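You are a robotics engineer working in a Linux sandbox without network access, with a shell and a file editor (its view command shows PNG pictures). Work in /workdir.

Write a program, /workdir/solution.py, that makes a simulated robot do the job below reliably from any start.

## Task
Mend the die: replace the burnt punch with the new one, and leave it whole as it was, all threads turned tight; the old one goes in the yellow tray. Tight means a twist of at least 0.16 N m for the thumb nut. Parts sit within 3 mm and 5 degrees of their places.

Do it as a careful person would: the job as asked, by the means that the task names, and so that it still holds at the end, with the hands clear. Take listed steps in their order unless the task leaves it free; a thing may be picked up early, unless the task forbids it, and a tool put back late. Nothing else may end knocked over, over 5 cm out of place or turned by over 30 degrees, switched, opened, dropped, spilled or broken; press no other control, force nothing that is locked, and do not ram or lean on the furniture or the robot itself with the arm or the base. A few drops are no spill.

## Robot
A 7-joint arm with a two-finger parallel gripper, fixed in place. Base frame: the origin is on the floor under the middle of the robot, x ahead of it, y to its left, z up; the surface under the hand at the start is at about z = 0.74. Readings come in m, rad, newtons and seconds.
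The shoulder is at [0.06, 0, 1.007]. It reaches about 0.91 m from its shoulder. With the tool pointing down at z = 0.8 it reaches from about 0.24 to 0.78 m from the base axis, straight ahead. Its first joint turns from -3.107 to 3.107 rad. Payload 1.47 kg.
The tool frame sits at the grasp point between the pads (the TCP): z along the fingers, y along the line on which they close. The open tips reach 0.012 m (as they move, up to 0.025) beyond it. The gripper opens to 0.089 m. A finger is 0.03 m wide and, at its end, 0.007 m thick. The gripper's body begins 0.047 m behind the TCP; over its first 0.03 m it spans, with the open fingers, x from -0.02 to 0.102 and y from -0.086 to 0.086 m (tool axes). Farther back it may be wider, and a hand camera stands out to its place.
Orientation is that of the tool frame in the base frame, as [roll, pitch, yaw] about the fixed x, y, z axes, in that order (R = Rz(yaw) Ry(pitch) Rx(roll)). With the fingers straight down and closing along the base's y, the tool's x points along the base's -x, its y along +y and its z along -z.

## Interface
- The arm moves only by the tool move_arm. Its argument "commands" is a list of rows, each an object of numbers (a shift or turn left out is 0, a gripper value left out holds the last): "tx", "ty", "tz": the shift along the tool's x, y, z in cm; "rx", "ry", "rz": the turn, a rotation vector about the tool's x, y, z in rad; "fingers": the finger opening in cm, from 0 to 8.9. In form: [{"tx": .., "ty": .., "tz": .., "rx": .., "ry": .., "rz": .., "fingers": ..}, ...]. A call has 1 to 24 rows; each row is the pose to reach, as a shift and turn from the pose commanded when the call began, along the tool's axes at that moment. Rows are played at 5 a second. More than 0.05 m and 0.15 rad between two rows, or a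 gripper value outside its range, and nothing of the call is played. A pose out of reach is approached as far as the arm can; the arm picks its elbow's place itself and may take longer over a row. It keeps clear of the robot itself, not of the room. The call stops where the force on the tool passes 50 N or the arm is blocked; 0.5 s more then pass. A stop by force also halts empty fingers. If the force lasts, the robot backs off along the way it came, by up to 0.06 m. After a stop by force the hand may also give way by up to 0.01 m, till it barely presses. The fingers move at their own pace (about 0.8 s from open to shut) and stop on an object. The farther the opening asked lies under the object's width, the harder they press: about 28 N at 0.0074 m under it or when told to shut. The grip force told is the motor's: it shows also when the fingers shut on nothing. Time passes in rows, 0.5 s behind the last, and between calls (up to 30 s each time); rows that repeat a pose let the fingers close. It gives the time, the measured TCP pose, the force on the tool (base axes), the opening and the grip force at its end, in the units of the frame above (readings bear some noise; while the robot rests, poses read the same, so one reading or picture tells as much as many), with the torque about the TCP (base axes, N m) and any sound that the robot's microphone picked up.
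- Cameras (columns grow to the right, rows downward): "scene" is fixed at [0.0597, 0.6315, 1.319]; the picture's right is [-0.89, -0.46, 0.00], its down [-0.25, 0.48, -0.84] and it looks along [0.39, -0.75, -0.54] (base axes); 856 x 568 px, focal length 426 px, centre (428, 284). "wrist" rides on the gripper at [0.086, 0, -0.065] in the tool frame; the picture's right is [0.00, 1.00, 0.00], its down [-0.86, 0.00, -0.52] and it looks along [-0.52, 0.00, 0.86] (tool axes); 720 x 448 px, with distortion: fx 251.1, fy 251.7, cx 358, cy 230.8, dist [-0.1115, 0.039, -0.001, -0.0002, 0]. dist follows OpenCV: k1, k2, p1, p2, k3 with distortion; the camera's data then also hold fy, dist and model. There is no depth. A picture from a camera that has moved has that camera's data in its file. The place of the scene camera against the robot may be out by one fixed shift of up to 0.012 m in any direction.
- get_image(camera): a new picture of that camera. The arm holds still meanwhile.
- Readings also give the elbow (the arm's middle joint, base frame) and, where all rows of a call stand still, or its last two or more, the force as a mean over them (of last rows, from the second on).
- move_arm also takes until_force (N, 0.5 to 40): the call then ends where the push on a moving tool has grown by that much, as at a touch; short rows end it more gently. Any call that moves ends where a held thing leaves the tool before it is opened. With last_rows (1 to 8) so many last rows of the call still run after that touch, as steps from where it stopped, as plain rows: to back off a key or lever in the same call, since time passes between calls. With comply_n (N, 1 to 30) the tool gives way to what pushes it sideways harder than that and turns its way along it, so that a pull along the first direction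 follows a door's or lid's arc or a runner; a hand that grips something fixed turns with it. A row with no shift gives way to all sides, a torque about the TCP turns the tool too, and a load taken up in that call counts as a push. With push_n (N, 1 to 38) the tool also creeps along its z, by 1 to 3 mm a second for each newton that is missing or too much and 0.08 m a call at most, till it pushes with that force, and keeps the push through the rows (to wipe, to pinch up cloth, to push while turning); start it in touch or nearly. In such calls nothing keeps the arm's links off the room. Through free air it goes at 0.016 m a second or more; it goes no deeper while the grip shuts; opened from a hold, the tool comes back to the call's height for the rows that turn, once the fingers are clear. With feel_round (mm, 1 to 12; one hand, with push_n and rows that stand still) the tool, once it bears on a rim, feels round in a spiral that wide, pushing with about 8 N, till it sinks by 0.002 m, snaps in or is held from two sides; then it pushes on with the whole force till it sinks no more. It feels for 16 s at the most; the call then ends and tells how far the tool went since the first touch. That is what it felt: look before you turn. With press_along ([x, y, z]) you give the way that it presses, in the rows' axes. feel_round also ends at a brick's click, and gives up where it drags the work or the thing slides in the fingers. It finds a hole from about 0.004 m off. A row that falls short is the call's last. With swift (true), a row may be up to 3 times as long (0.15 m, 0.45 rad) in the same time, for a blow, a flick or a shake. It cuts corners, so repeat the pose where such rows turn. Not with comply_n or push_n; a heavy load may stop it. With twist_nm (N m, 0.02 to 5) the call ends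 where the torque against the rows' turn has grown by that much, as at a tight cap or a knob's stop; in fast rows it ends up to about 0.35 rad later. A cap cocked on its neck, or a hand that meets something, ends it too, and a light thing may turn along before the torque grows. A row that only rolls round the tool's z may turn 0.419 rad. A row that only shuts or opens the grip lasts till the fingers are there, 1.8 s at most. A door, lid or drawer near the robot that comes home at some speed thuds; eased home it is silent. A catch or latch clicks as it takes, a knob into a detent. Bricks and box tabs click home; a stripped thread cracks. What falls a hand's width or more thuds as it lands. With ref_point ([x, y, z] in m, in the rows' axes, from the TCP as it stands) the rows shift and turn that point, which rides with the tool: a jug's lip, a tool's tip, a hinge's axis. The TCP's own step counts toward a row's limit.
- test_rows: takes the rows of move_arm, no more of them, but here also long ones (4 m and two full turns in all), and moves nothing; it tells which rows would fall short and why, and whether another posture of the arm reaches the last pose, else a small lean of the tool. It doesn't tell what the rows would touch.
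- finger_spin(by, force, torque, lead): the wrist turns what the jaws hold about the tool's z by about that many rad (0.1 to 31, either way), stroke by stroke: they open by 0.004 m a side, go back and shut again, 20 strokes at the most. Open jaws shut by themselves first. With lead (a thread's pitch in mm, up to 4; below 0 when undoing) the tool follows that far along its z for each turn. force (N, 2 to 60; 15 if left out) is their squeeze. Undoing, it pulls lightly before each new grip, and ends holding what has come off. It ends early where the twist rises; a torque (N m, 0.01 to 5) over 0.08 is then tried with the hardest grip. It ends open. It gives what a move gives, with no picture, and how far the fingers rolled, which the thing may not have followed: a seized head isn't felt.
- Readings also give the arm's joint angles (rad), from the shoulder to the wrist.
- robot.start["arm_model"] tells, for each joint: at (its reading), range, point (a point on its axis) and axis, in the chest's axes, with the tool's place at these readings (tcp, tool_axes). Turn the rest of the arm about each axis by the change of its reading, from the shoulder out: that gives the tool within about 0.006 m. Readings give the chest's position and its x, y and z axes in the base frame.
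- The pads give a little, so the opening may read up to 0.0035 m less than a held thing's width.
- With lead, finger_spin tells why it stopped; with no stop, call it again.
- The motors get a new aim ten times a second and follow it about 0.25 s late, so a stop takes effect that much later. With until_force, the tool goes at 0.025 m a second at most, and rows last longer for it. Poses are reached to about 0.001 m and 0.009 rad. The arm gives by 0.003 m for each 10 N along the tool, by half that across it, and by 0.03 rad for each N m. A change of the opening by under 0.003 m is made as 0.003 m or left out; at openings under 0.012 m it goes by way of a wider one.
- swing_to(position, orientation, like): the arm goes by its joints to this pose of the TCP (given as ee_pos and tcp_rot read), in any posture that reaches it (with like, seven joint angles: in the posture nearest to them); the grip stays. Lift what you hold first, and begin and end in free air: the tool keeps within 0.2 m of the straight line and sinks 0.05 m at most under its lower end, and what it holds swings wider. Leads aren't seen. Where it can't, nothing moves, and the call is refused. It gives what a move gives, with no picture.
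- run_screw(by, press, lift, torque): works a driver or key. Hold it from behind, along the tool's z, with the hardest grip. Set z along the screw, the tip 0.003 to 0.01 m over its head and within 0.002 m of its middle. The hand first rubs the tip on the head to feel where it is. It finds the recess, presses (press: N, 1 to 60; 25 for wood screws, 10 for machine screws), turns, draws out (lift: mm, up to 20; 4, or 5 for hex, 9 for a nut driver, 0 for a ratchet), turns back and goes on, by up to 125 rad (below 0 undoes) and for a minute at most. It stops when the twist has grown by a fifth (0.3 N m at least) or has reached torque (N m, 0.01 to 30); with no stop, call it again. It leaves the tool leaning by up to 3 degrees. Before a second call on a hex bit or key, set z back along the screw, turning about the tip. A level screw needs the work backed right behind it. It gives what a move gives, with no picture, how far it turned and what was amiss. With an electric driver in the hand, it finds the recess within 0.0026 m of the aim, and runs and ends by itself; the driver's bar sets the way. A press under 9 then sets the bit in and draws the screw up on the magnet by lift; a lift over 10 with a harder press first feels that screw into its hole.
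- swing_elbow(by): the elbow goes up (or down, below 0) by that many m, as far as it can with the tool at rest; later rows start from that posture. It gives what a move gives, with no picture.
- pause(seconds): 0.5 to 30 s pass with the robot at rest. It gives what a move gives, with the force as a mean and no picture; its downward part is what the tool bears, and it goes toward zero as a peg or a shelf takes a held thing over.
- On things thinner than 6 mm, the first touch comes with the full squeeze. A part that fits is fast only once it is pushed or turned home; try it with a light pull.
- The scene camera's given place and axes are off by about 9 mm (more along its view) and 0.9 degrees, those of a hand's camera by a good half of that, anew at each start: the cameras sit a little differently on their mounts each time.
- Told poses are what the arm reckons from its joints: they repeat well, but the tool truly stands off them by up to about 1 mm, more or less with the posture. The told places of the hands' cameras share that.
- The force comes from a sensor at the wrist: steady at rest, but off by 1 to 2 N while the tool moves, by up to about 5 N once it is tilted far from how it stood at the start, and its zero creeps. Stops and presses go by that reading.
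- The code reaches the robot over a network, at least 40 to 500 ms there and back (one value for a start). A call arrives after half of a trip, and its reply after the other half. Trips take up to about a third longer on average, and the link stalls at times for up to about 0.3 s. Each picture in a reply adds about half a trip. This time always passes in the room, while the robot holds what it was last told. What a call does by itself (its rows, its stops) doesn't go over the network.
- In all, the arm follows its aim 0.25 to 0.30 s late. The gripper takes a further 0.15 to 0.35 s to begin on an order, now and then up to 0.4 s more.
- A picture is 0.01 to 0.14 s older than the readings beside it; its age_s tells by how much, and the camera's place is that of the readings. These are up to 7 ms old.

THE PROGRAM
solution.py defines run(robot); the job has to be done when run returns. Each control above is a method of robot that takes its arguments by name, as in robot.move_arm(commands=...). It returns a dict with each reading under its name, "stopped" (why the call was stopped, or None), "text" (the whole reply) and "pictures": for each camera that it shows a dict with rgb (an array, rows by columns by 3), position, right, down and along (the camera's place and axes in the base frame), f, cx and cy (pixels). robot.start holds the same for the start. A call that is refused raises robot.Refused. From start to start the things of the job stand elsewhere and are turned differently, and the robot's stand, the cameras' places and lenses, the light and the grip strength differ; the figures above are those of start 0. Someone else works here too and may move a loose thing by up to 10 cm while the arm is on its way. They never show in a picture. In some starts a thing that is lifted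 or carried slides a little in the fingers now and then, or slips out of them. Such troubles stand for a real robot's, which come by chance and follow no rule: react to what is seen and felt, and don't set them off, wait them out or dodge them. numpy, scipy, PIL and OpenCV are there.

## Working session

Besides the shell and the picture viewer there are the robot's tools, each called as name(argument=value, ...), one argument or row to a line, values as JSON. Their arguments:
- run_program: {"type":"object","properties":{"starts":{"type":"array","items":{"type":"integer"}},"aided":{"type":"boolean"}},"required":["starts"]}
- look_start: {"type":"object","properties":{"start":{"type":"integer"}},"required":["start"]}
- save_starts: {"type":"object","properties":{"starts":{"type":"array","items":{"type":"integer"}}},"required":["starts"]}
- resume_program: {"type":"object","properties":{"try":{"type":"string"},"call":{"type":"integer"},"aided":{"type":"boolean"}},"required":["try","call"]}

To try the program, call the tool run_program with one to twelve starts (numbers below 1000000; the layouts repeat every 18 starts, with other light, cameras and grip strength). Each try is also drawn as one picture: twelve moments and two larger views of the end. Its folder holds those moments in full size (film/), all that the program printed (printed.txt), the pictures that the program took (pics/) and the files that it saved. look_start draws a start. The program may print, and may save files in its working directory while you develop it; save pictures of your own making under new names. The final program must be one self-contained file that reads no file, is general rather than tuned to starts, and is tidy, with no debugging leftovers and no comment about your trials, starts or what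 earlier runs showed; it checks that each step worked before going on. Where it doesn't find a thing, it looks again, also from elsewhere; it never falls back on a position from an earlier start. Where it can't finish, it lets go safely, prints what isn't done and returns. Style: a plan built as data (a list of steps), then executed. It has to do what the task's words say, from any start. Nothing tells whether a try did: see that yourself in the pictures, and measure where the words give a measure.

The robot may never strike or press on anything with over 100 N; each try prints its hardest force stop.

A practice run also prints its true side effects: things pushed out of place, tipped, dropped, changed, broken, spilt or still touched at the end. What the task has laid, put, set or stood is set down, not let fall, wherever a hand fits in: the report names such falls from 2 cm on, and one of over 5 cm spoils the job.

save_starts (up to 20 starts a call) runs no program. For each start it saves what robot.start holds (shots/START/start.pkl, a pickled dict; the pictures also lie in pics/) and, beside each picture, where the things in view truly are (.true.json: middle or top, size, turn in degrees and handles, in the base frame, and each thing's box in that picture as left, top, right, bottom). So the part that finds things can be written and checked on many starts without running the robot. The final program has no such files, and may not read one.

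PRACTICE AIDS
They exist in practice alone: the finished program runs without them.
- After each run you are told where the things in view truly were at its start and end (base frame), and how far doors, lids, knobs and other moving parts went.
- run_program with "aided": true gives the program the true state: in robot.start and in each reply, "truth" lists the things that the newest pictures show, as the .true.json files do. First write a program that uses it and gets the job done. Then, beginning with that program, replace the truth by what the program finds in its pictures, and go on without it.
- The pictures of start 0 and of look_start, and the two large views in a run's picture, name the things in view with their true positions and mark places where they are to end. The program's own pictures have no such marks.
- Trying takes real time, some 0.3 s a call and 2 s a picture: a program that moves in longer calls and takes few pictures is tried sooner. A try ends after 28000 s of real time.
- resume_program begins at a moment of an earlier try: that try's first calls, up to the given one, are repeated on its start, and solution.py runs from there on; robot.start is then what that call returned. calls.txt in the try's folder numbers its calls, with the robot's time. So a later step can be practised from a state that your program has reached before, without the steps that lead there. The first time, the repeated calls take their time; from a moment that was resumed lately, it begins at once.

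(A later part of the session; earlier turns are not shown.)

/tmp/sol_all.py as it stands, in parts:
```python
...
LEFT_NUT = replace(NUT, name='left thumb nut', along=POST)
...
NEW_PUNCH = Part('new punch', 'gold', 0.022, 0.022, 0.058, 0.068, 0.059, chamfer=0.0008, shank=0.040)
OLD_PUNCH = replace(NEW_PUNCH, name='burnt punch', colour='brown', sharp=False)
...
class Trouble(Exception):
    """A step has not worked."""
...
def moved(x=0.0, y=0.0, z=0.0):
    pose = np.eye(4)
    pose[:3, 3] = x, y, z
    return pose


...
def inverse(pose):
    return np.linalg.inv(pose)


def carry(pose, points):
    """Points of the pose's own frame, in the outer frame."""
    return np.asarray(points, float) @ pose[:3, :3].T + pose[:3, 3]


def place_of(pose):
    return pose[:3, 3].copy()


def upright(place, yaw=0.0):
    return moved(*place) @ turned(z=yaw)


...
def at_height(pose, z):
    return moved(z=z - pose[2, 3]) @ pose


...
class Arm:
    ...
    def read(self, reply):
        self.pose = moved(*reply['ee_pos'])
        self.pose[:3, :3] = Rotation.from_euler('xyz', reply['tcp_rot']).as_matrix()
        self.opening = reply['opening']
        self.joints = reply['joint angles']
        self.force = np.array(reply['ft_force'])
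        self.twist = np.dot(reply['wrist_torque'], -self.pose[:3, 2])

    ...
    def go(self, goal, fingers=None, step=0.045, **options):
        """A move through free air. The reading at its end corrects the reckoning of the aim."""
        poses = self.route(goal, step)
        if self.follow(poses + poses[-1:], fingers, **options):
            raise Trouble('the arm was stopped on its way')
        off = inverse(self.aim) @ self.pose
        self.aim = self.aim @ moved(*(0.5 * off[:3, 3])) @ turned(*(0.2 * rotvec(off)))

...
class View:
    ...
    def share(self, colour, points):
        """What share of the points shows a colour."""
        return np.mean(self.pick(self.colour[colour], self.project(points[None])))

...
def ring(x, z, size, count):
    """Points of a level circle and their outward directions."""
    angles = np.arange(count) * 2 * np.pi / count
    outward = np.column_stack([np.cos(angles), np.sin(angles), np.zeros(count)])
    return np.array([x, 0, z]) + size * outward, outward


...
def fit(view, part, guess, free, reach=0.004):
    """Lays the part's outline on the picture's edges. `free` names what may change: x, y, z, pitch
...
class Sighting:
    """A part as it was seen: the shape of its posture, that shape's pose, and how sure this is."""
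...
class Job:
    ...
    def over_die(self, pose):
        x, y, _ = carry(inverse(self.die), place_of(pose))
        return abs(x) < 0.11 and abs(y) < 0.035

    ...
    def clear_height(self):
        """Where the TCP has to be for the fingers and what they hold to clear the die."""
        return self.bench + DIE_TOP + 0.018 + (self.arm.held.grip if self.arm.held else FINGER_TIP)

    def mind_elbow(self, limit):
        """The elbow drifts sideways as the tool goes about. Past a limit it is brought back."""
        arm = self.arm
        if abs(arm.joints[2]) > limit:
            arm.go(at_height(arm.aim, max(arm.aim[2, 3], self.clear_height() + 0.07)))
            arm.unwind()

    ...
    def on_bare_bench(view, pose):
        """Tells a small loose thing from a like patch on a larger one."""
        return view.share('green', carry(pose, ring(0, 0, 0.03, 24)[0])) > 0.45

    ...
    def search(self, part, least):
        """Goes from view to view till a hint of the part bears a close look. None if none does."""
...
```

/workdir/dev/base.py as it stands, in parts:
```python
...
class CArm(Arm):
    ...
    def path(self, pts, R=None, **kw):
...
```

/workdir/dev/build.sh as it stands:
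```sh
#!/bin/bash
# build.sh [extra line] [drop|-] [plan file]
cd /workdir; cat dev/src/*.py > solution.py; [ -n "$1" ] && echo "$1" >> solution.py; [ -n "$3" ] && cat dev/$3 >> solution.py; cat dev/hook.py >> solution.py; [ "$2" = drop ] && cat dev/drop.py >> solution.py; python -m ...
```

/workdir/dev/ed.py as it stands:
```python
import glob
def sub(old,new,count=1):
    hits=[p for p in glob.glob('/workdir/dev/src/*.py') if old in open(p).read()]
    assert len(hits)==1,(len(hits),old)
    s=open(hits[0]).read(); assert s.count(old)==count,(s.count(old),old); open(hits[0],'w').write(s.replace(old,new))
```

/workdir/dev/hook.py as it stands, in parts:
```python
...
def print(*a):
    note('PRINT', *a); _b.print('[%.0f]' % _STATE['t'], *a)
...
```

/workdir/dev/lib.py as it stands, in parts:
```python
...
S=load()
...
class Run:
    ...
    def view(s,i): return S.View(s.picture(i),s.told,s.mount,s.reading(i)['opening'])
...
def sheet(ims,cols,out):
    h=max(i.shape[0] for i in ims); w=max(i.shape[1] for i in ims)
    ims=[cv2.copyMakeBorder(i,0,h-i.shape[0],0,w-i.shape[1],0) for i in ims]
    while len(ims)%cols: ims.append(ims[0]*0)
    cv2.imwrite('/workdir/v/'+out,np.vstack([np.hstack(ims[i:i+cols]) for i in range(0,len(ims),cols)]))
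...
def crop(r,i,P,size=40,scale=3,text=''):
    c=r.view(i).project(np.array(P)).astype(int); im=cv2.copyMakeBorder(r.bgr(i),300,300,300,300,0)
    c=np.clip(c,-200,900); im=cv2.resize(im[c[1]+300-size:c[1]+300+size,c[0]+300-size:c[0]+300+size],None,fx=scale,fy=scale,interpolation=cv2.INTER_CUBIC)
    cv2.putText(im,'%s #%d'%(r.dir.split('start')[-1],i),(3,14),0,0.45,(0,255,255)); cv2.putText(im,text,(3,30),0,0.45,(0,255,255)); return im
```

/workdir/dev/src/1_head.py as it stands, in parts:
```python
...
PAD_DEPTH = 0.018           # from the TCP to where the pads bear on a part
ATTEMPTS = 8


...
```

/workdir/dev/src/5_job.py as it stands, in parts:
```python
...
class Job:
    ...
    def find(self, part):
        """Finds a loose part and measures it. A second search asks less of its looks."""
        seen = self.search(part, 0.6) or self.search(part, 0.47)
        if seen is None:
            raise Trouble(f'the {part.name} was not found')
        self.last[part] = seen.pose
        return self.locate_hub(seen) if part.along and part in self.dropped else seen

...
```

```bash
cd /workdir/dev; cat > e4.py <<'E'
from ed import sub
sub('''    def travel(self, goal, fingers=None):
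        """Up to where everything clears the die, across, and gently down to the goal."""
        arm, clear = self.arm, self.clear_height()
        self.mind_elbow(1.5 if arm.held else 0.7)
        if arm.aim[2, 3] < clear - 0.003:
            arm.go(at_height(arm.aim, clear))
        arm.go(at_height(goal, max(clear, goal[2, 3])), fingers)
        if arm.held and goal[2, 3] < clear - 0.1:       # over a place that was seen to be free
            arm.go(at_height(goal, clear - 0.1))
        if goal[2, 3] < clear:
            arm.go(goal, step=0.02, until_force=10)
''','''    def lane_to(self, tool):
        """Stops on the way from the low lane in front of the die to a place over a tool pose: up a
        ramp to the die, or just along the lane. None if the lane does not lead there."""
        clear, ahead = self.clear_height(), carry(inverse(self.die), place_of(tool))[1]
        if self.over_die(tool):
            return [at_height(moved(*((LANE - ahead) * self.die[:3, 1])) @ tool, clear - LANE_DIP), at_height(tool, clear)]
        return [at_height(tool, clear - LANE_DIP)] if ahead > LANE - 0.05 else None

    def travel(self, goal, fingers=None):
        """Up to where everything clears the die, across, and gently down to the goal. A held part
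        is kept low where that can be done, so that it does not bounce far if it falls."""
        arm, clear = self.arm, self.clear_height()
        self.mind_elbow(1.5 if arm.held else 0.7)
        out, back = (self.lane_to(arm.aim), self.lane_to(goal)) if arm.held else (None, None)
        if out and back and not (self.over_die(arm.aim) and self.over_die(goal)):
            stops = out[::-1] + back
        else:
            if arm.aim[2, 3] < clear - 0.003:
                arm.go(at_height(arm.aim, clear))
            stops = [at_height(goal, max(clear, goal[2, 3]))]
            if arm.held and goal[2, 3] < clear - LANE_DIP:
                stops.append(at_height(goal, clear - LANE_DIP))
        for stop in stops:
            arm.go(stop, fingers)
        if abs(goal[2, 3] - stops[-1][2, 3]) > 0.001:
            arm.go(goal, step=0.02, until_force=10)
''')
sub('''          NEW_PUNCH: (-0.17, 0.14), OLD_PUNCH: (0.24, 0.14)}
''','''          NEW_PUNCH: (-0.17, 0.14), OLD_PUNCH: (0.24, 0.14)}
LANE, LANE_DIP = 0.20, 0.10     # parts are carried this far in front of the die, and this much lower than over it
''')
sub('''RIGHT_NUT: (0.25, 0.17), LEFT_NUT: (0.17, 0.16),''','''RIGHT_NUT: (0.25, 0.18), LEFT_NUT: (0.17, 0.18),''')
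sub('''    """A step has not worked."""
''','''    """A step has not worked."""


class Lost(Trouble):
    """A part was not found, from whichever side it was looked for."""
''')
sub('''            raise Trouble(f'the {part.name} was not found')''','''            raise Lost(f'the {part.name} was not found')''')
sub('''            print(f'{name}: {trouble}')
    return False''','''            print(f'{name}: {trouble}')
            if isinstance(trouble, Lost):
                break
    return False''')
E
python e4.py; grep -n "on_bare_bench" src/*.py
cat > t21.py <<'E'
from lib import *
r=Run('027_start15')
ims=[]
for n,P in [(255,(0.7827,-0.0861,0.756)),(351,(0.79,-0.0893,0.756)),(346,(0.7522,-0.1194,0.758)),(601,(0.836,0.0072,0.756)),(161,(0.4081,-0.5013,0.756)),(226,(0.4096,-0.5019,0.758)),(226,(0.626,-0.5397,0.758)),(147,(0.6778,-0.1235,0.756))]:
    v=r.view(n-1); ring=np.array([P[0],P[1],0.7403])+S.ring(0,0,0.03,24)[0]
    print(n,'green %.2f yellow %.2f gold %.2f'%tuple(v.share(c,ring) for c in('green','yellow','gold')))
    ims.append(crop(r,n-1,P,60,3))
sheet(ims,4,'p.png')
E
python t21.py
```

```text
src/5_job.py:206:                if not shape.sharp and foot == 0 and not self.on_bare_bench(view, pose):
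src/5_job.py:221:    def on_bare_bench(view, pose):
255 green 0.62 yellow 0.38 gold 0.38
351 green 0.62 yellow 0.38 gold 0.38
346 green 0.00 yellow 1.00 gold 0.44
601 green 0.67 yellow 0.33 gold 0.09
161 green 0.62 yellow 0.00 gold 0.00
226 green 0.61 yellow 0.00 gold 0.00
226 green 0.00 yellow 0.00 gold 0.00
147 green 0.60 yellow 0.15 gold 0.09
```

View /workdir/v/p.png

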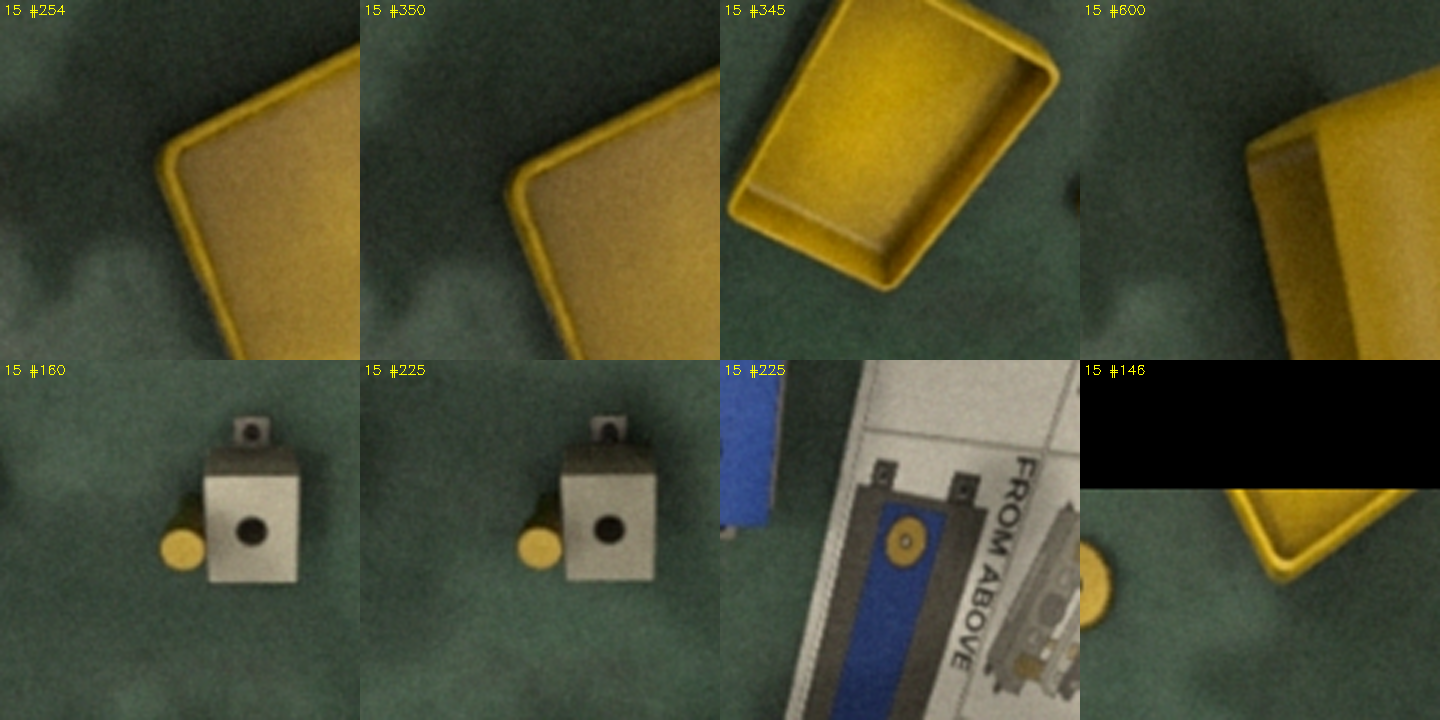

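```bash
cd /workdir/dev; cat > t22.py <<'E'
from lib import *
import re
out=[]
for d in sorted(glob.glob('/workdir/runs/0*'))[::-1]:
    if not os.path.exists(d+'/notes.txt'): continue
    txt=open(d+'/notes.txt').read()
    m=re.search(r'== find the new punch\n(.*?)find new punch -> <new punch \[([^\]]*)\]',txt,re.S)
    if not m: continue
    r=Run(os.path.basename(d)); P=np.array(m.group(2).split(),float)
    row=[]
    for n in re.findall(r'#(\d+)\] +sight',m.group(1)):
        v=r.view(int(n)-1); pose,met=S.fit(v,S.NEW_PUNCH,S.upright(P),'x y')
        ring=P+S.ring(0,0,0.03,24)[0]
        row.append('met %.2f g %.2f y %.2f'%(met,v.share('green',ring),v.share('yellow',ring)))
    print(os.path.basename(d),' | '.join(row))
    out.append(1)
    if len(out)>40: break
E
python t22.py
```

```text
027_start6 met 1.00 g 1.00 y 0.00 | met 1.00 g 1.00 y 0.00 | met 1.00 g 1.00 y 0.00 | met 0.00 g 0.00 y 0.00 | met 1.00 g 0.19 y 0.55 | met 1.00 g 0.86 y 0.12 | met 1.00 g 0.83 y 0.15 | met 0.00 g 0.00 y 0.00 | met 0.00 g 0.00 y 0.00 | met 0.00 g 0.00 y 0.00 | met 1.00 g 0.71 y 0.12 | met 1.00 g 0.81 y 0.16 | met 1.00 g 0.96 y 0.06 | met 1.00 g 0.96 y 0.07 | met 1.00 g 0.58 y 0.12 | met 1.00 g 0.78 y 0.14 | met 1.00 g 0.94 y 0.08 | met 0.00 g 0.29 y 0.00 | met 0.00 g 0.29 y 0.00 | met 0.00 g 0.29 y 0.00 | met 1.00 g 0.80 y 0.12 | met 1.00 g 0.78 y 0.15 | met 1.00 g 0.61 y 0.07 | met 1.00 g 0.61 y 0.07 | met 1.00 g 0.62 y 0.07 | met 1.00 g 0.61 y 0.07 | met 1.00 g 0.75 y 0.15 | met 1.00 g 0.76 y 0.13 | met 1.00 g 0.64 y 0.06 | met 1.00 g 0.64 y 0.07 | met 1.00 g 1.00 y 0.00 | met 1.00 g 1.00 y 0.00
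027_start4 met 1.00 g 0.83 y 0.17 | met 1.00 g 1.00 y 0.00 | met 1.00 g 0.83 y 0.17 | met 0.00 g 0.00 y 0.00 | met 1.00 g 0.84 y 0.05 | met 1.00 g 1.00 y 0.04 | met 1.00 g 0.97 y 0.08 | met 1.00 g 0.88 y 0.12 | met 1.00 g 0.88 y 0.12 | met 1.00 g 0.88 y 0.12 | met 1.00 g 0.88 y 0.12 | met 1.00 g 0.96 y 0.07 | met 1.00 g 0.88 y 0.12 | met 1.00 g 0.97 y 0.05 | met 1.00 g 0.97 y 0.05 | met 1.00 g 0.96 y 0.05 | met 1.00 g 0.96 y 0.05 | met 1.00 g 0.92 y 0.08 | met 1.00 g 0.89 y 0.11 | met 1.00 g 0.96 y 0.05 | met 1.00 g 0.99 y 0.05 | met 1.00 g 1.00 y 0.00 | met 1.00 g 1.00 y 0.00
027_start16 met 1.00 g 0.46 y 0.11 | met 1.00 g 0.61 y 0.00 | met 1.00 g 0.46 y 0.12 | met 0.00 g 0.00 y 0.00 | met 0.77 g 0.34 y 0.14 | met 0.00 g 0.00 y 0.00 | met 0.00 g 0.00 y 0.00 | met 0.00 g 0.00 y 0.00 | met 0.00 g 0.01 y 0.00 | met 1.00 g 0.27 y 0.12 | met 1.00 g 0.61 y 0.00 | met 1.00 g 0.45 y 0.15 | met 1.00 g 0.52 y 0.04 | met 1.00 g 0.25 y 0.06 | met 1.00 g 0.62 y 0.00 | met 0.93 g 0.47 y 0.18 | met 0.97 g 0.48 y 0.19 | met 0.93 g 0.50 y 0.16 | met 0.93 g 0.49 y 0.16 | met 0.00 g 0.20 y 0.00 | met 1.00 g 0.26 y 0.00 | met 0.90 g 0.51 y 0.16 | met 0.87 g 0.50 y 0.15 | met 1.00 g 0.63 y 0.00 | met 1.00 g 0.62 y 0.00
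027_start1 met 1.00 g 0.83 y 0.16 | met 1.00 g 1.00 y 0.00 | met 1.00 g 0.83 y 0.16 | met 0.00 g 0.00 y 0.00 | met 0.00 g 0.00 y 0.00 | met 0.00 g 0.38 y 0.00 | met 0.00 g 0.58 y 0.00 | met 0.00 g 0.38 y 0.00 | met 0.00 g 0.58 y 0.00 | met 0.00 g 0.32 y 0.08 | met 0.95 g 0.67 y 0.12 | met 0.00 g 0.30 y 0.06 | met 0.95 g 0.67 y 0.12 | met 0.00 g 0.00 y 0.00 | met 0.00 g 0.00 y 0.00 | met 0.00 g 0.00 y 0.00 | met 0.00 g 0.00 y 0.00 | met 0.00 g 0.46 y 0.00 | met 0.00 g 0.54 y 0.00 | met 0.00 g 0.00 y 0.00 | met 0.00 g 0.00 y 0.00 | met 1.00 g 1.00 y 0.00 | met 1.00 g 1.00 y 0.00
026_start9 met 1.00 g 0.83 y 0.14 | met 1.00 g 1.00 y 0.00 | met 1.00 g 0.83 y 0.13 | met 0.00 g 0.00 y 0.00 | met 0.00 g 1.00 y 0.04 | met 0.00 g 0.94 y 0.04 | met 0.00 g 0.95 y 0.04 | met 0.00 g 0.91 y 0.04 | met 0.00 g 0.91 y 0.04 | met 1.00 g 1.00 y 0.00 | met 1.00 g 1.00 y 0.00
026_start4 met 1.00 g 0.83 y 0.17 | met 1.00 g 1.00 y 0.00 | met 1.00 g 0.83 y 0.17 | met 0.00 g 0.00 y 0.00 | met 1.00 g 0.76 y 0.05 | met 1.00 g 0.98 y 0.05 | met 1.00 g 0.97 y 0.05 | met 1.00 g 0.98 y 0.05 | met 1.00 g 0.98 y 0.05 | met 1.00 g 1.00 y 0.00 | met 1.00 g 1.00 y 0.00
026_start11 met 1.00 g 0.85 y 0.12 | met 1.00 g 1.00 y 0.00 | met 1.00 g 0.85 y 0.11 | met 0.00 g 0.00 y 0.00 | met 0.00 g 0.68 y 0.06 | met 1.00 g 0.98 y 0.05 | met 1.00 g 0.98 y 0.05 | met 1.00 g 0.90 y 0.12 | met 0.97 g 0.89 y 0.12 | met 0.00 g 0.98 y 0.06 | met 0.00 g 0.98 y 0.06 | met 0.00 g 0.99 y 0.06 | met 0.00 g 0.95 y 0.07 | met 1.00 g 1.00 y 0.00 | met 1.00 g 1.00 y 0.00
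026_start0 met 1.00 g 0.84 y 0.13 | met 1.00 g 1.00 y 0.00 | met 1.00 g 0.85 y 0.13 | met 0.00 g 0.00 y 0.00 | met 1.00 g 0.96 y 0.06 | met 1.00 g 0.50 y 0.11 | met 1.00 g 0.68 y 0.12 | met 0.00 g 0.29 y 0.00 | met 0.00 g 0.29 y 0.00 | met 0.00 g 0.34 y 0.00 | met 0.00 g 0.38 y 0.00 | met 1.00 g 0.98 y 0.05 | met 1.00 g 0.98 y 0.05 | met 0.97 g 0.99 y 0.06 | met 1.00 g 0.97 y 0.06 | met 1.00 g 1.00 y 0.00 | met 1.00 g 1.00 y 0.00
025_start7 met 1.00 g 0.85 y 0.13 | met 1.00 g 1.00 y 0.00 | met 1.00 g 0.86 y 0.12 | met 0.00 g 0.00 y 0.00 | met 1.00 g 0.82 y 0.04 | met 1.00 g 0.96 y 0.04 | met 1.00 g 0.98 y 0.04 | met 1.00 g 1.00 y 0.04 | met 1.00 g 1.00 y 0.04 | met 1.00 g 1.00 y 0.00 | met 1.00 g 1.00 y 0.00
025_start3 met 1.00 g 0.83 y 0.17 | met 1.00 g 1.00 y 0.00 | met 1.00 g 0.83 y 0.17 | met 0.00 g 0.00 y 0.00 | met 1.00 g 1.00 y 0.08 | met 1.00 g 1.00 y 0.08 | met 1.00 g 0.99 y 0.08 | met 1.00 g 1.00 y 0.08 | met 1.00 g 0.99 y 0.08 | met 1.00 g 1.00 y 0.00 | met 1.00 g 1.00 y 0.00
025_start14 met 1.00 g 0.83 y 0.13 | met 1.00 g 1.00 y 0.00 | met 1.00 g 0.84 y 0.15 | met 0.00 g 0.00 y 0.00 | met 0.00 g 0.46 y 0.33 | met 0.00 g 0.51 y 0.08 | met 0.00 g 0.55 y 0.08 | met 0.00 g 0.52 y 0.08 | met 0.00 g 0.52 y 0.08 | met 1.00 g 0.87 y 0.12 | met 1.00 g 0.88 y 0.12 | met 0.00 g 0.51 y 0.08 | met 0.00 g 0.51 y 0.08 | met 1.00 g 1.00 y 0.00 | met 1.00 g 1.00 y 0.00
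025_start12 met 0.00 g 0.00 y 0.00 | met 0.00 g 0.06 y 0.00 | met 0.00 g 0.05 y 0.00 | met 1.00 g 0.95 y 0.05 | met 1.00 g 1.00 y 0.00 | met 0.00 g 0.00 y 0.00 | met 1.00 g 0.98 y 0.00 | met 1.00 g 0.92 y 0.09 | met 1.00 g 0.92 y 0.10 | met 1.00 g 0.92 y 0.10 | met 1.00 g 0.92 y 0.11 | met 1.00 g 0.92 y 0.10 | met 1.00 g 0.91 y 0.11 | met 1.00 g 0.88 y 0.13 | met 1.00 g 0.92 y 0.11 | met 1.00 g 0.92 y 0.11 | met 1.00 g 1.00 y 0.00 | met 1.00 g 1.00 y 0.00
025_start10 met 1.00 g 0.85 y 0.13 | met 1.00 g 0.95 y 0.00 | met 1.00 g 0.84 y 0.12 | met 0.00 g 0.00 y 0.00 | met 0.00 g 0.54 y 0.08 | met 0.00 g 0.00 y 0.00 | met 0.00 g 0.00 y 0.00 | met 0.00 g 0.75 y 0.08 | met 0.00 g 0.75 y 0.08 | met 0.00 g 0.79 y 0.08 | met 0.00 g 0.79 y 0.08 | met 1.00 g 0.96 y 0.00 | met 1.00 g 0.94 y 0.00
024_start7 met 1.00 g 0.84 y 0.12 | met 1.00 g 1.00 y 0.00 | met 1.00 g 0.85 y 0.13 | met 0.00 g 0.00 y 0.00 | met 1.00 g 0.80 y 0.04 | met 1.00 g 0.96 y 0.04 | met 1.00 g 0.99 y 0.04 | met 1.00 g 1.00 y 0.05 | met 1.00 g 1.00 y 0.04 | met 1.00 g 1.00 y 0.00 | met 1.00 g 1.00 y 0.00
024_start5 met 1.00 g 0.83 y 0.17 | met 1.00 g 0.68 y 0.00 | met 1.00 g 0.80 y 0.17 | met 0.00 g 0.00 y 0.00 | met 0.00 g 0.00 y 0.08 | met 0.00 g 0.00 y 0.00 | met 0.00 g 0.00 y 0.00 | met 0.00 g 0.07 y 0.00 | met 0.00 g 0.07 y 0.00 | met 0.00 g 0.08 y 0.00 | met 0.00 g 0.08 y 0.00 | met 0.00 g 0.41 y 0.00 | met 0.00 g 0.48 y 0.00 | met 0.00 g 0.04 y 0.00 | met 0.00 g 0.04 y 0.00 | met 1.00 g 0.70 y 0.00 | met 1.00 g 0.71 y 0.00
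024_start17 met 1.00 g 0.50 y 0.00 | met 1.00 g 0.53 y 0.00 | met 1.00 g 0.48 y 0.00 | met 0.00 g 0.00 y 0.00 | met 1.00 g 0.53 y 0.03 | met 1.00 g 0.49 y 0.04 | met 1.00 g 0.50 y 0.04 | met 1.00 g 0.50 y 0.04 | met 1.00 g 0.52 y 0.04 | met 1.00 g 0.52 y 0.00 | met 1.00 g 0.55 y 0.00
024_start13 met 1.00 g 0.56 y 0.16 | met 1.00 g 0.79 y 0.00 | met 1.00 g 0.55 y 0.15 | met 0.00 g 0.00 y 0.00 | met 0.00 g 0.00 y 0.00 | met 0.61 g 0.00 y 0.12 | met 0.68 g 0.00 y 0.11 | met 0.54 g 0.00 y 0.00 | met 0.64 g 0.00 y 0.00 | met 0.69 g 0.00 y 0.00 | met 1.00 g 0.17 y 0.00 | met 0.57 g 0.00 y 0.00 | met 0.75 g 0.00 y 0.00 | met 0.97 g 0.26 y 0.00 | met 1.00 g 0.29 y 0.00 | met 0.75 g 0.00 y 0.00 | met 0.75 g 0.00 y 0.00 | met 1.00 g 0.79 y 0.00 | met 0.79 g 0.78 y 0.00
024_start12 met 0.00 g 0.00 y 0.00 | met 1.00 g 1.00 y 0.04 | met 1.00 g 1.00 y 0.08 | met 0.00 g 0.08 y 0.00 | met 0.00 g 0.00 y 0.00 | met 1.00 g 0.99 y 0.01 | met 1.00 g 1.00 y 0.00 | met 0.00 g 0.00 y 0.00 | met 1.00 g 0.99 y 0.00 | met 1.00 g 0.92 y 0.10 | met 1.00 g 0.92 y 0.11 | met 1.00 g 0.92 y 0.11 | met 1.00 g 0.95 y 0.10 | met 1.00 g 0.92 y 0.11 | met 1.00 g 1.00 y 0.00 | met 1.00 g 1.00 y 0.00
024_start1 met 1.00 g 0.83 y 0.15 | met 1.00 g 1.00 y 0.00 | met 1.00 g 0.82 y 0.15 | met 0.00 g 0.00 y 0.00 | met 0.00 g 0.00 y 0.00 | met 0.00 g 0.00 y 0.00 | met 0.00 g 0.00 y 0.00 | met 0.00 g 0.00 y 0.00 | met 0.00 g 0.00 y 0.00 | met 1.00 g 1.00 y 0.00 | met 1.00 g 1.00 y 0.00
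019_start8 met 1.00 g 0.83 y 0.13 | met 1.00 g 1.00 y 0.00 | met 1.00 g 0.83 y 0.14 | met 0.00 g 0.00 y 0.00 | met 0.00 g 0.92 y 0.08 | met 0.00 g 0.33 y 0.00 | met 0.00 g 0.54 y 0.00 | met 0.00 g 0.92 y 0.08 | met 0.00 g 0.92 y 0.08 | met 0.00 g 0.92 y 0.08 | met 0.00 g 0.92 y 0.08 | met 1.00 g 1.00 y 0.00 | met 1.00 g 1.00 y 0.00
019_start6 met 1.00 g 0.99 y 0.00 | met 1.00 g 1.00 y 0.00 | met 1.00 g 0.99 y 0.00 | met 0.00 g 0.00 y 0.00 | met 1.00 g 0.16 y 0.56 | met 0.97 g 0.94 y 0.07 | met 0.97 g 0.95 y 0.08 | met 1.00 g 0.96 y 0.08 | met 0.97 g 0.94 y 0.07 | met 1.00 g 0.61 y 0.06 | met 1.00 g 0.61 y 0.06 | met 1.00 g 0.63 y 0.07 | met 1.00 g 0.63 y 0.07 | met 1.00 g 0.71 y 0.16 | met 1.00 g 0.76 y 0.17 | met 1.00 g 0.61 y 0.06 | met 1.00 g 0.61 y 0.06 | met 1.00 g 1.00 y 0.00 | met 1.00 g 1.00 y 0.00
019_start3 met 1.00 g 0.83 y 0.17 | met 1.00 g 1.00 y 0.00 | met 1.00 g 0.83 y 0.17 | met 0.00 g 0.00 y 0.00 | met 1.00 g 0.97 y 0.08 | met 1.00 g 0.96 y 0.08 | met 1.00 g 0.93 y 0.08 | met 1.00 g 1.00 y 0.08 | met 1.00 g 1.00 y 0.08 | met 1.00 g 0.98 y 0.08 | met 1.00 g 0.99 y 0.08 | met 1.00 g 1.00 y 0.00 | met 1.00 g 1.00 y 0.00
019_start0 met 1.00 g 0.84 y 0.13 | met 1.00 g 1.00 y 0.00 | met 1.00 g 0.85 y 0.13 | met 0.00 g 0.00 y 0.00 | met 1.00 g 0.96 y 0.05 | met 1.00 g 0.52 y 0.11 | met 1.00 g 0.71 y 0.12 | met 1.00 g 0.99 y 0.05 | met 1.00 g 0.97 y 0.05 | met 1.00 g 1.00 y 0.05 | met 1.00 g 0.98 y 0.06 | met 1.00 g 1.00 y 0.00 | met 1.00 g 1.00 y 0.00
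018_start5 met 1.00 g 0.79 y 0.17 | met 1.00 g 0.74 y 0.00 | met 1.00 g 0.81 y 0.17 | met 0.00 g 0.00 y 0.00 | met 0.00 g 0.00 y 0.08 | met 0.47 g 0.08 y 0.32 | met 0.00 g 0.00 y 0.01 | met 0.00 g 0.00 y 0.00 | met 0.00 g 0.00 y 0.00 | met 0.00 g 0.10 y 0.00 | met 0.00 g 0.17 y 0.27 | met 0.00 g 0.42 y 0.00 | met 0.00 g 0.08 y 0.00 | met 0.00 g 0.08 y 0.00 | met 0.00 g 0.08 y 0.00 | met 0.00 g 0.08 y 0.00 | met 1.00 g 0.74 y 0.00 | met 1.00 g 0.67 y 0.00
018_start31 met 1.00 g 0.64 y 0.14 | met 0.98 g 0.79 y 0.00 | met 1.00 g 0.65 y 0.14 | met 0.00 g 0.00 y 0.00 | met 0.00 g 0.00 y 0.02 | met 0.93 g 0.66 y 0.12 | met 0.00 g 0.58 y 0.04 | met 0.00 g 0.36 y 0.04 | met 0.00 g 0.08 y 0.00 | met 0.00 g 0.00 y 0.00 | met 0.00 g 0.64 y 0.07 | met 0.00 g 0.00 y 0.00 | met 0.71 g 0.00 y 0.04 | met 0.69 g 0.00 y 0.05 | met 0.75 g 0.00 y 0.00 | met 0.92 g 0.00 y 0.00 | met 1.00 g 0.80 y 0.00 | met 1.00 g 0.80 y 0.00
018_start29 met 1.00 g 0.85 y 0.12 | met 1.00 g 1.00 y 0.00 | met 1.00 g 0.86 y 0.12 | met 0.00 g 0.00 y 0.00 | met 0.00 g 0.68 y 0.04 | met 1.00 g 0.83 y 0.17 | met 0.00 g 0.50 y 0.00 | met 0.00 g 1.00 y 0.06 | met 0.00 g 0.00 y 0.00 | met 0.00 g 0.30 y 0.00 | met 0.00 g 0.53 y 0.00 | met 0.00 g 0.46 y 0.00 | met 0.00 g 0.98 y 0.04 | met 0.00 g 0.98 y 0.04 | met 0.00 g 0.96 y 0.04 | met 0.00 g 0.99 y 0.04 | met 1.00 g 1.00 y 0.00 | met 1.00 g 1.00 y 0.00
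018_start28 met 1.00 g 0.84 y 0.14 | met 1.00 g 0.96 y 0.00 | met 1.00 g 0.84 y 0.14 | met 0.00 g 0.00 y 0.00 | met 0.00 g 0.59 y 0.06 | met 0.00 g 0.92 y 0.08 | met 0.00 g 0.34 y 0.00 | met 0.48 g 0.00 y 0.00 | met 0.00 g 0.01 y 0.12 | met 1.00 g 0.15 y 0.04 | met 0.00 g 0.00 y 0.00 | met 0.00 g 0.00 y 0.00 | met 0.00 g 0.00 y 0.00 | met 0.00 g 0.00 y 0.00 | met 0.00 g 0.08 y 0.00 | met 0.00 g 0.79 y 0.07 | met 0.00 g 0.77 y 0.07 | met 0.00 g 0.78 y 0.07 | met 0.00 g 0.79 y 0.07 | met 1.00 g 0.99 y 0.00 | met 0.96 g 0.97 y 0.00
018_start26 met 1.00 g 0.84 y 0.13 | met 1.00 g 1.00 y 0.00 | met 1.00 g 0.84 y 0.13 | met 0.00 g 0.00 y 0.00 | met 0.00 g 0.94 y 0.08 | met 1.00 g 0.00 y 0.00 | met 0.00 g 0.00 y 0.00 | met 0.85 g 0.00 y 0.00 | met 0.00 g 0.00 y 0.00 | met 0.69 g 0.98 y 0.08 | met 0.00 g 0.00 y 0.00 | met 0.72 g 0.97 y 0.08 | met 0.00 g 0.92 y 0.08 | met 0.00 g 0.93 y 0.08 | met 0.00 g 0.94 y 0.08 | met 0.00 g 0.93 y 0.08 | met 0.83 g 1.00 y 0.00 | met 0.94 g 1.00 y 0.00
018_start25 met 1.00 g 0.83 y 0.14 | met 1.00 g 1.00 y 0.00 | met 1.00 g 0.84 y 0.14 | met 0.00 g 0.00 y 0.00 | met 1.00 g 0.87 y 0.04 | met 1.00 g 0.94 y 0.08 | met 0.00 g 0.00 y 0.00 | met 0.00 g 0.48 y 0.00 | met 0.00 g 0.00 y 0.00 | met 0.00 g 0.10 y 0.00 | met 0.00 g 0.11 y 0.00 | met 0.00 g 0.42 y 0.00 | met 1.00 g 1.00 y 0.04 | met 1.00 g 1.00 y 0.04 | met 1.00 g 0.99 y 0.04 | met 1.00 g 1.00 y 0.04 | met 1.00 g 1.00 y 0.00 | met 1.00 g 1.00 y 0.00
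018_start22 met 1.00 g 0.83 y 0.16 | met 1.00 g 1.00 y 0.00 | met 1.00 g 0.83 y 0.17 | met 0.00 g 0.00 y 0.00 | met 1.00 g 0.88 y 0.07 | met 1.00 g 0.87 y 0.12 | met 0.00 g 0.50 y 0.00 | met 0.00 g 0.72 y 0.08 | met 0.00 g 0.97 y 0.05 | met 0.00 g 0.00 y 0.00 | met 0.00 g 0.00 y 0.00 | met 0.00 g 0.39 y 0.00 | met 1.00 g 0.95 y 0.07 | met 1.00 g 0.95 y 0.07 | met 1.00 g 0.95 y 0.07 | met 1.00 g 0.94 y 0.07 | met 1.00 g 1.00 y 0.00 | met 1.00 g 1.00 y 0.00
018_start15 met 1.00 g 0.46 y 0.13 | met 1.00 g 0.62 y 0.00 | met 1.00 g 0.46 y 0.13 | met 0.00 g 0.00 y 0.00 | met 1.00 g 0.55 y 0.05 | met 1.00 g 0.55 y 0.08 | met 1.00 g 0.45 y 0.14 | met 1.00 g 0.42 y 0.17 | met 1.00 g 0.40 y 0.00 | met 0.00 g 0.00 y 0.00 | met 0.00 g 0.25 y 0.04 | met 0.00 g 0.59 y 0.08 | met 0.00 g 0.59 y 0.07 | met 0.00 g 0.00 y 0.00 | met 0.00 g 0.00 y 0.00 | met 0.96 g 0.09 y 0.00 | met 0.00 g 0.40 y 0.00 | met 0.00 g 0.01 y 0.00 | met 1.00 g 0.55 y 0.06 | met 1.00 g 0.56 y 0.06 | met 1.00 g 0.55 y 0.06 | met 1.00 g 0.56 y 0.06 | met 1.00 g 0.62 y 0.00 | met 1.00 g 0.62 y 0.00
```

```bash
cd /workdir/dev; cat > e5.py <<'E'
from ed import sub
sub('''                if not shape.sharp and foot == 0 and not self.on_bare_bench(view, pose):
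                    continue
                if shape.sharp:
                    on_posts = not shape.round and self.over_die(pose)      # which fill its holes
                    pose, met = fit(view, replace(shape, holes=()) if on_posts else shape, pose, free,
                                    0.008 if 'pitch' in free else 0.004)
                    if met < least:
                        continue
                    score = 1 + met + 0.2 * (rank == 0)
                elif not shape.round:       # a lying part matches in more than its head
                    score += 0.2
                sightings.append(Sighting(shape, pose, view, score))
''','''                met = 0.0
                if shape.sharp:
                    on_posts = not shape.round and self.over_die(pose)      # which fill its holes
                    pose, met = fit(view, replace(shape, holes=()) if on_posts else shape, pose, free,
                                    0.008 if 'pitch' in free else 0.004)
                    if met < least:
                        continue
                    score = 1 + met + 0.2 * (rank == 0)
                elif not shape.round:       # a lying part matches in more than its head
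                    score += 0.2
                if met >= SURE or foot > 0 or not part.round or self.stands_alone(view, pose):
                    sightings.append(Sighting(shape, pose, view, score))
''')
sub('''    def on_bare_bench(view, pose):
        """Tells a small loose thing from a like patch on a larger one."""
        return view.share('green', carry(pose, ring(0, 0, 0.03, 24)[0])) > 0.45
''','''    def stands_alone(view, pose):
        """Tells a small thing on the bench from a like patch on a larger one, such as the tray."""
        around = carry(pose, ring(0, 0, 0.03, 24)[0])
        return view.share('green', around) > 0.45 and view.share('yellow', around) < 0.22
''')
sub("self.search(part, 0.6) or self.search(part, 0.47)","self.search(part, SURE) or self.search(part, LIKELY)")
sub("ATTEMPTS = 8\n","SURE, LIKELY = 0.6, 0.47    # shares of a part's outline that a picture has to bear out\nATTEMPTS = 8\n")
E
python e5.py; ./build.sh
```

```text
1410 solution.py
```

run_program(
  starts=[0,20,33,42],
)

```text
start 0: the program ran to its end; ended at 949 s after 431 calls; force stops 0; side effects: none; picture: runs/029_start0/film.png
truly, at the start (base frame, m): flange pilot middle [0.601, -0.262, 0.775], turned -135.0 degrees; punch plate middle [0.601, -0.262, 0.832], turned -135.0 degrees; black backing bar middle [0.601, -0.262, 0.862], turned -135.0 degrees; blue top plate middle [0.601, -0.262, 0.874], turned -135.0 degrees; silver punch middle [0.634, -0.229, 0.828], turned -135.0 degrees; new punch middle [0.488, -0.432, 0.769], turned 18.0 degrees; die anvil middle [0.634, -0.229, 0.771], turned -135.0 degrees; die spring middle [0.663, -0.2, 0.797], turned -135.0 degrees; die anvil middle [0.568, -0.294, 0.771], turned -135.0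 degrees; die spring middle [0.539, -0.324, 0.797], turned -135.0 degrees; thumb nut middle [0.663, -0.2, 0.891], turned -135.0 degrees; thumb nut middle [0.539, -0.324, 0.891], turned -135.0 degrees; burnt punch middle [0.568, -0.294, 0.828], turned -135.0 degrees; tape measure middle [0.304, -0.276, 0.773], turned -136.0 degrees; green solenoid valve middle [0.258, -0.506, 0.765], turned -133.0 degrees; blue solenoid valve middle [0.208, -0.555, 0.765], turned -138.0 degrees
truly, at the end (base frame, m): flange pilot middle [0.601, -0.262, 0.775], turned -135.0 degrees; punch plate middle [0.601, -0.262, 0.832], turned -135.0 degrees; black backing bar middle [0.601, -0.263, 0.862], turned -135.0 degrees; blue top plate middle [0.601, -0.262, 0.874], turned -135.0 degrees; silver punch middle [0.634, -0.229, 0.828], turned -135.0 degrees; new punch middle [0.569, -0.295, 0.828], turned 108.0 degrees; die anvil middle [0.634, -0.229, 0.771], turned -135.0 degrees; die spring middle [0.663, -0.2, 0.797], turned -135.0 degrees; die anvil middle [0.568, -0.294, 0.771], turned -135.0 degrees; die spring middle [0.539, -0.324, 0.797], turned -135.0 degrees; thumb nut middle [0.663, -0.2, 0.891], turned -141.0 degrees; thumb nut middle [0.539, -0.324, 0.891], turned -167.0 degrees; burnt punch middle [0.813, -0.23, 0.773], turned -15.0 degrees; yellow tray top [0.831, -0.212, 0.744], turned -137.0 degrees; yellow tray middle [0.831, -0.212, 0.757], turned -137.0 degrees; leaflet middle [0.647, -0.492, 0.873], turned -132.0 degrees
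[947] The die is mended.

start 20: the program ran to its end; ended at 1196 s after 545 calls; force stops 0; side effects: none; picture: runs/029_start20/film.png
truly, at the start (base frame, m): flange pilot middle [0.61, 0.24, 0.775], turned -90.0 degrees; punch plate middle [0.61, 0.24, 0.832], turned -90.0 degrees; black backing bar middle [0.61, 0.24, 0.862], turned -90.0 degrees; blue top plate middle [0.61, 0.24, 0.874], turned -90.0 degrees; silver punch middle [0.61, 0.286, 0.828], turned -90.0 degrees; new punch middle [0.497, -0.005, 0.769], turned -99.0 degrees; die anvil middle [0.61, 0.286, 0.771], turned -90.0 degrees; die spring middle [0.61, 0.328, 0.797], turned -90.0 degrees; die anvil middle [0.61, 0.194, 0.771], turned -90.0 degrees; die spring middle [0.61, 0.152, 0.797], turned -90.0 degrees; thumb nut middle [0.61, 0.328, 0.891], turned -90.0 degrees; thumb nut middle [0.61, 0.152, 0.891], turned -90.0 degrees; burnt punch middle [0.61, 0.194, 0.828], turned -90.0 degrees; yellow tray top [0.598, 0.518, 0.744], turned -64.0 degrees; tape measure middle [0.41, 0.02, 0.773], turned -91.0 degrees; green solenoid valve middle [0.54, -0.175, 0.765], turned -88.0 degrees
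truly, at the end (base frame, m): flange pilot middle [0.61, 0.24, 0.775], turned -90.0 degrees; punch plate middle [0.61, 0.24, 0.832], turned -90.0 degrees; black backing bar middle [0.61, 0.241, 0.862], turned -90.0 degrees; blue top plate middle [0.61, 0.24, 0.874], turned -90.0 degrees; silver punch middle [0.61, 0.286, 0.828], turned -90.0 degrees; new punch middle [0.61, 0.194, 0.828], turned -2.0 degrees; die anvil middle [0.61, 0.286, 0.771], turned -90.0 degrees; die spring middle [0.61, 0.328, 0.797], turned -90.0 degrees; die anvil middle [0.61, 0.194, 0.771], turned -90.0 degrees; die spring middle [0.61, 0.152, 0.797], turned -90.0 degrees; thumb nut middle [0.61, 0.328, 0.891], turned -109.0 degrees; thumb nut middle [0.61, 0.152, 0.891], turned -46.0 degrees; burnt punch middle [0.587, 0.513, 0.773], turned -136.0 degrees; yellow tray top [0.598, 0.518, 0.744], turned -64.0 degrees; yellow tray middle [0.598, 0.518, 0.757], turned -64.0 degrees; leaflet middle [0.85, 0.335, 0.873], turned -84.0 degrees
[521] put the new punch in: the new punch did not go home
[638] put the backing bar back: the backing bar slipped out of the fingers
[1010] start the right thumb nut: the thread of the right thumb nut did not take
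[1194] The die is mended.

start 33: the program ran to its end; ended at 1017 s after 445 calls; force stops 0; side effects: none; picture: runs/029_start33/film.png
truly, at the start (base frame, m): flange pilot middle [0.636, -0.368, 0.775], turned -135.0 degrees; punch plate middle [0.636, -0.368, 0.832], turned -135.0 degrees; black backing bar middle [0.636, -0.368, 0.862], turned -135.0 degrees; blue top plate middle [0.636, -0.368, 0.874], turned -135.0 degrees; silver punch middle [0.669, -0.335, 0.828], turned -135.0 degrees; new punch middle [0.423, -0.492, 0.769], turned 71.0 degrees; die anvil middle [0.669, -0.335, 0.771], turned -135.0 degrees; die spring middle [0.699, -0.306, 0.797], turned -135.0 degrees; die anvil middle [0.604, -0.4, 0.771], turned -135.0 degrees; die spring middle [0.574, -0.43, 0.797], turned -135.0 degrees; thumb nut middle [0.699, -0.306, 0.891], turned -135.0 degrees; thumb nut middle [0.574, -0.43, 0.891], turned -135.0 degrees; burnt punch middle [0.604, -0.4, 0.828], turned -135.0 degrees; yellow tray top [0.745, -0.148, 0.744], turned -159.0 degrees
truly, at the end (base frame, m): flange pilot middle [0.636, -0.368, 0.775], turned -135.0 degrees; punch plate middle [0.636, -0.368, 0.832], turned -135.0 degrees; black backing bar middle [0.636, -0.368, 0.862], turned -135.0 degrees; blue top plate middle [0.636, -0.368, 0.874], turned -135.0 degrees; silver punch middle [0.669, -0.335, 0.828], turned -135.0 degrees; new punch middle [0.604, -0.4, 0.828], turned 131.0 degrees; die anvil middle [0.669, -0.335, 0.771], turned -135.0 degrees; die spring middle [0.699, -0.306, 0.797], turned -135.0 degrees; die anvil middle [0.604, -0.4, 0.771], turned -135.0 degrees; die spring middle [0.574, -0.43, 0.797], turned -135.0 degrees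; thumb nut middle [0.699, -0.306, 0.891], turned -106.0 degrees; thumb nut middle [0.574, -0.43, 0.891], turned -83.0 degrees; burnt punch middle [0.745, -0.148, 0.773], turned -124.0 degrees; yellow tray top [0.745, -0.148, 0.744], turned -159.0 degrees; yellow tray middle [0.745, -0.148, 0.757], turned -159.0 degrees
[319] take off the left thumb nut: the left thumb nut slipped out of the fingers
[1014] The die is mended.

start 42: the program ran to its end; ended at 1057 s after 478 calls; force stops 0; side effects: none; picture: runs/029_start42/film.png
truly, at the start (base frame, m): flange pilot middle [0.601, -0.403, 0.775], turned -135.0 degrees; punch plate middle [0.601, -0.403, 0.832], turned -135.0 degrees; black backing bar middle [0.601, -0.403, 0.862], turned -135.0 degrees; blue top plate middle [0.601, -0.403, 0.874], turned -135.0 degrees; silver punch middle [0.633, -0.371, 0.828], turned -135.0 degrees; new punch middle [0.471, -0.408, 0.769], turned 11.0 degrees; die anvil middle [0.633, -0.371, 0.771], turned -135.0 degrees; die spring middle [0.663, -0.341, 0.797], turned -135.0 degrees; die anvil middle [0.568, -0.436, 0.771], turned -135.0 degrees; die spring middle [0.539, -0.465, 0.797], turned -135.0 degrees; thumb nut middle [0.663, -0.341, 0.891], turned -135.0 degrees; thumb nut middle [0.539, -0.465, 0.891], turned -135.0 degrees; burnt punch middle [0.568, -0.436, 0.828], turned -135.0 degrees; yellow tray top [0.827, -0.279, 0.744], turned -137.0 degrees; tape measure middle [0.304, -0.417, 0.773], turned -136.0 degrees; green solenoid valve middle [0.258, -0.647, 0.765], turned -133.0 degrees
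truly, at the end (base frame, m): flange pilot middle [0.601, -0.403, 0.775], turned -135.0 degrees; punch plate middle [0.601, -0.403, 0.832], turned -135.0 degrees; black backing bar middle [0.602, -0.403, 0.862], turned -135.0 degrees; blue top plate middle [0.602, -0.403, 0.874], turned -135.0 degrees; silver punch middle [0.634, -0.371, 0.828], turned -135.0 degrees; new punch middle [0.569, -0.436, 0.828], turned -174.0 degrees; die anvil middle [0.633, -0.371, 0.771], turned -135.0 degrees; die spring middle [0.663, -0.341, 0.797], turned -135.0 degrees; die anvil middle [0.568, -0.436, 0.771], turned -135.0 degrees; die spring middle [0.539, -0.465, 0.797], turned -135.0 degrees; thumb nut middle [0.663, -0.341, 0.891], turned -162.0 degrees; thumb nut middle [0.539, -0.465, 0.891], turned -148.0 degrees; burnt punch middle [0.818, -0.271, 0.773], turned -20.0 degrees; yellow tray middle [0.827, -0.279, 0.757], turned -137.0 degrees; leaflet middle [0.847, -0.542, 0.873], turned -135.0 degrees
[454] put the new punch in: the new punch slipped out of the fingers
[656] put the top plate back: the top plate slipped out of the fingers
[1055] The die is mended.
```

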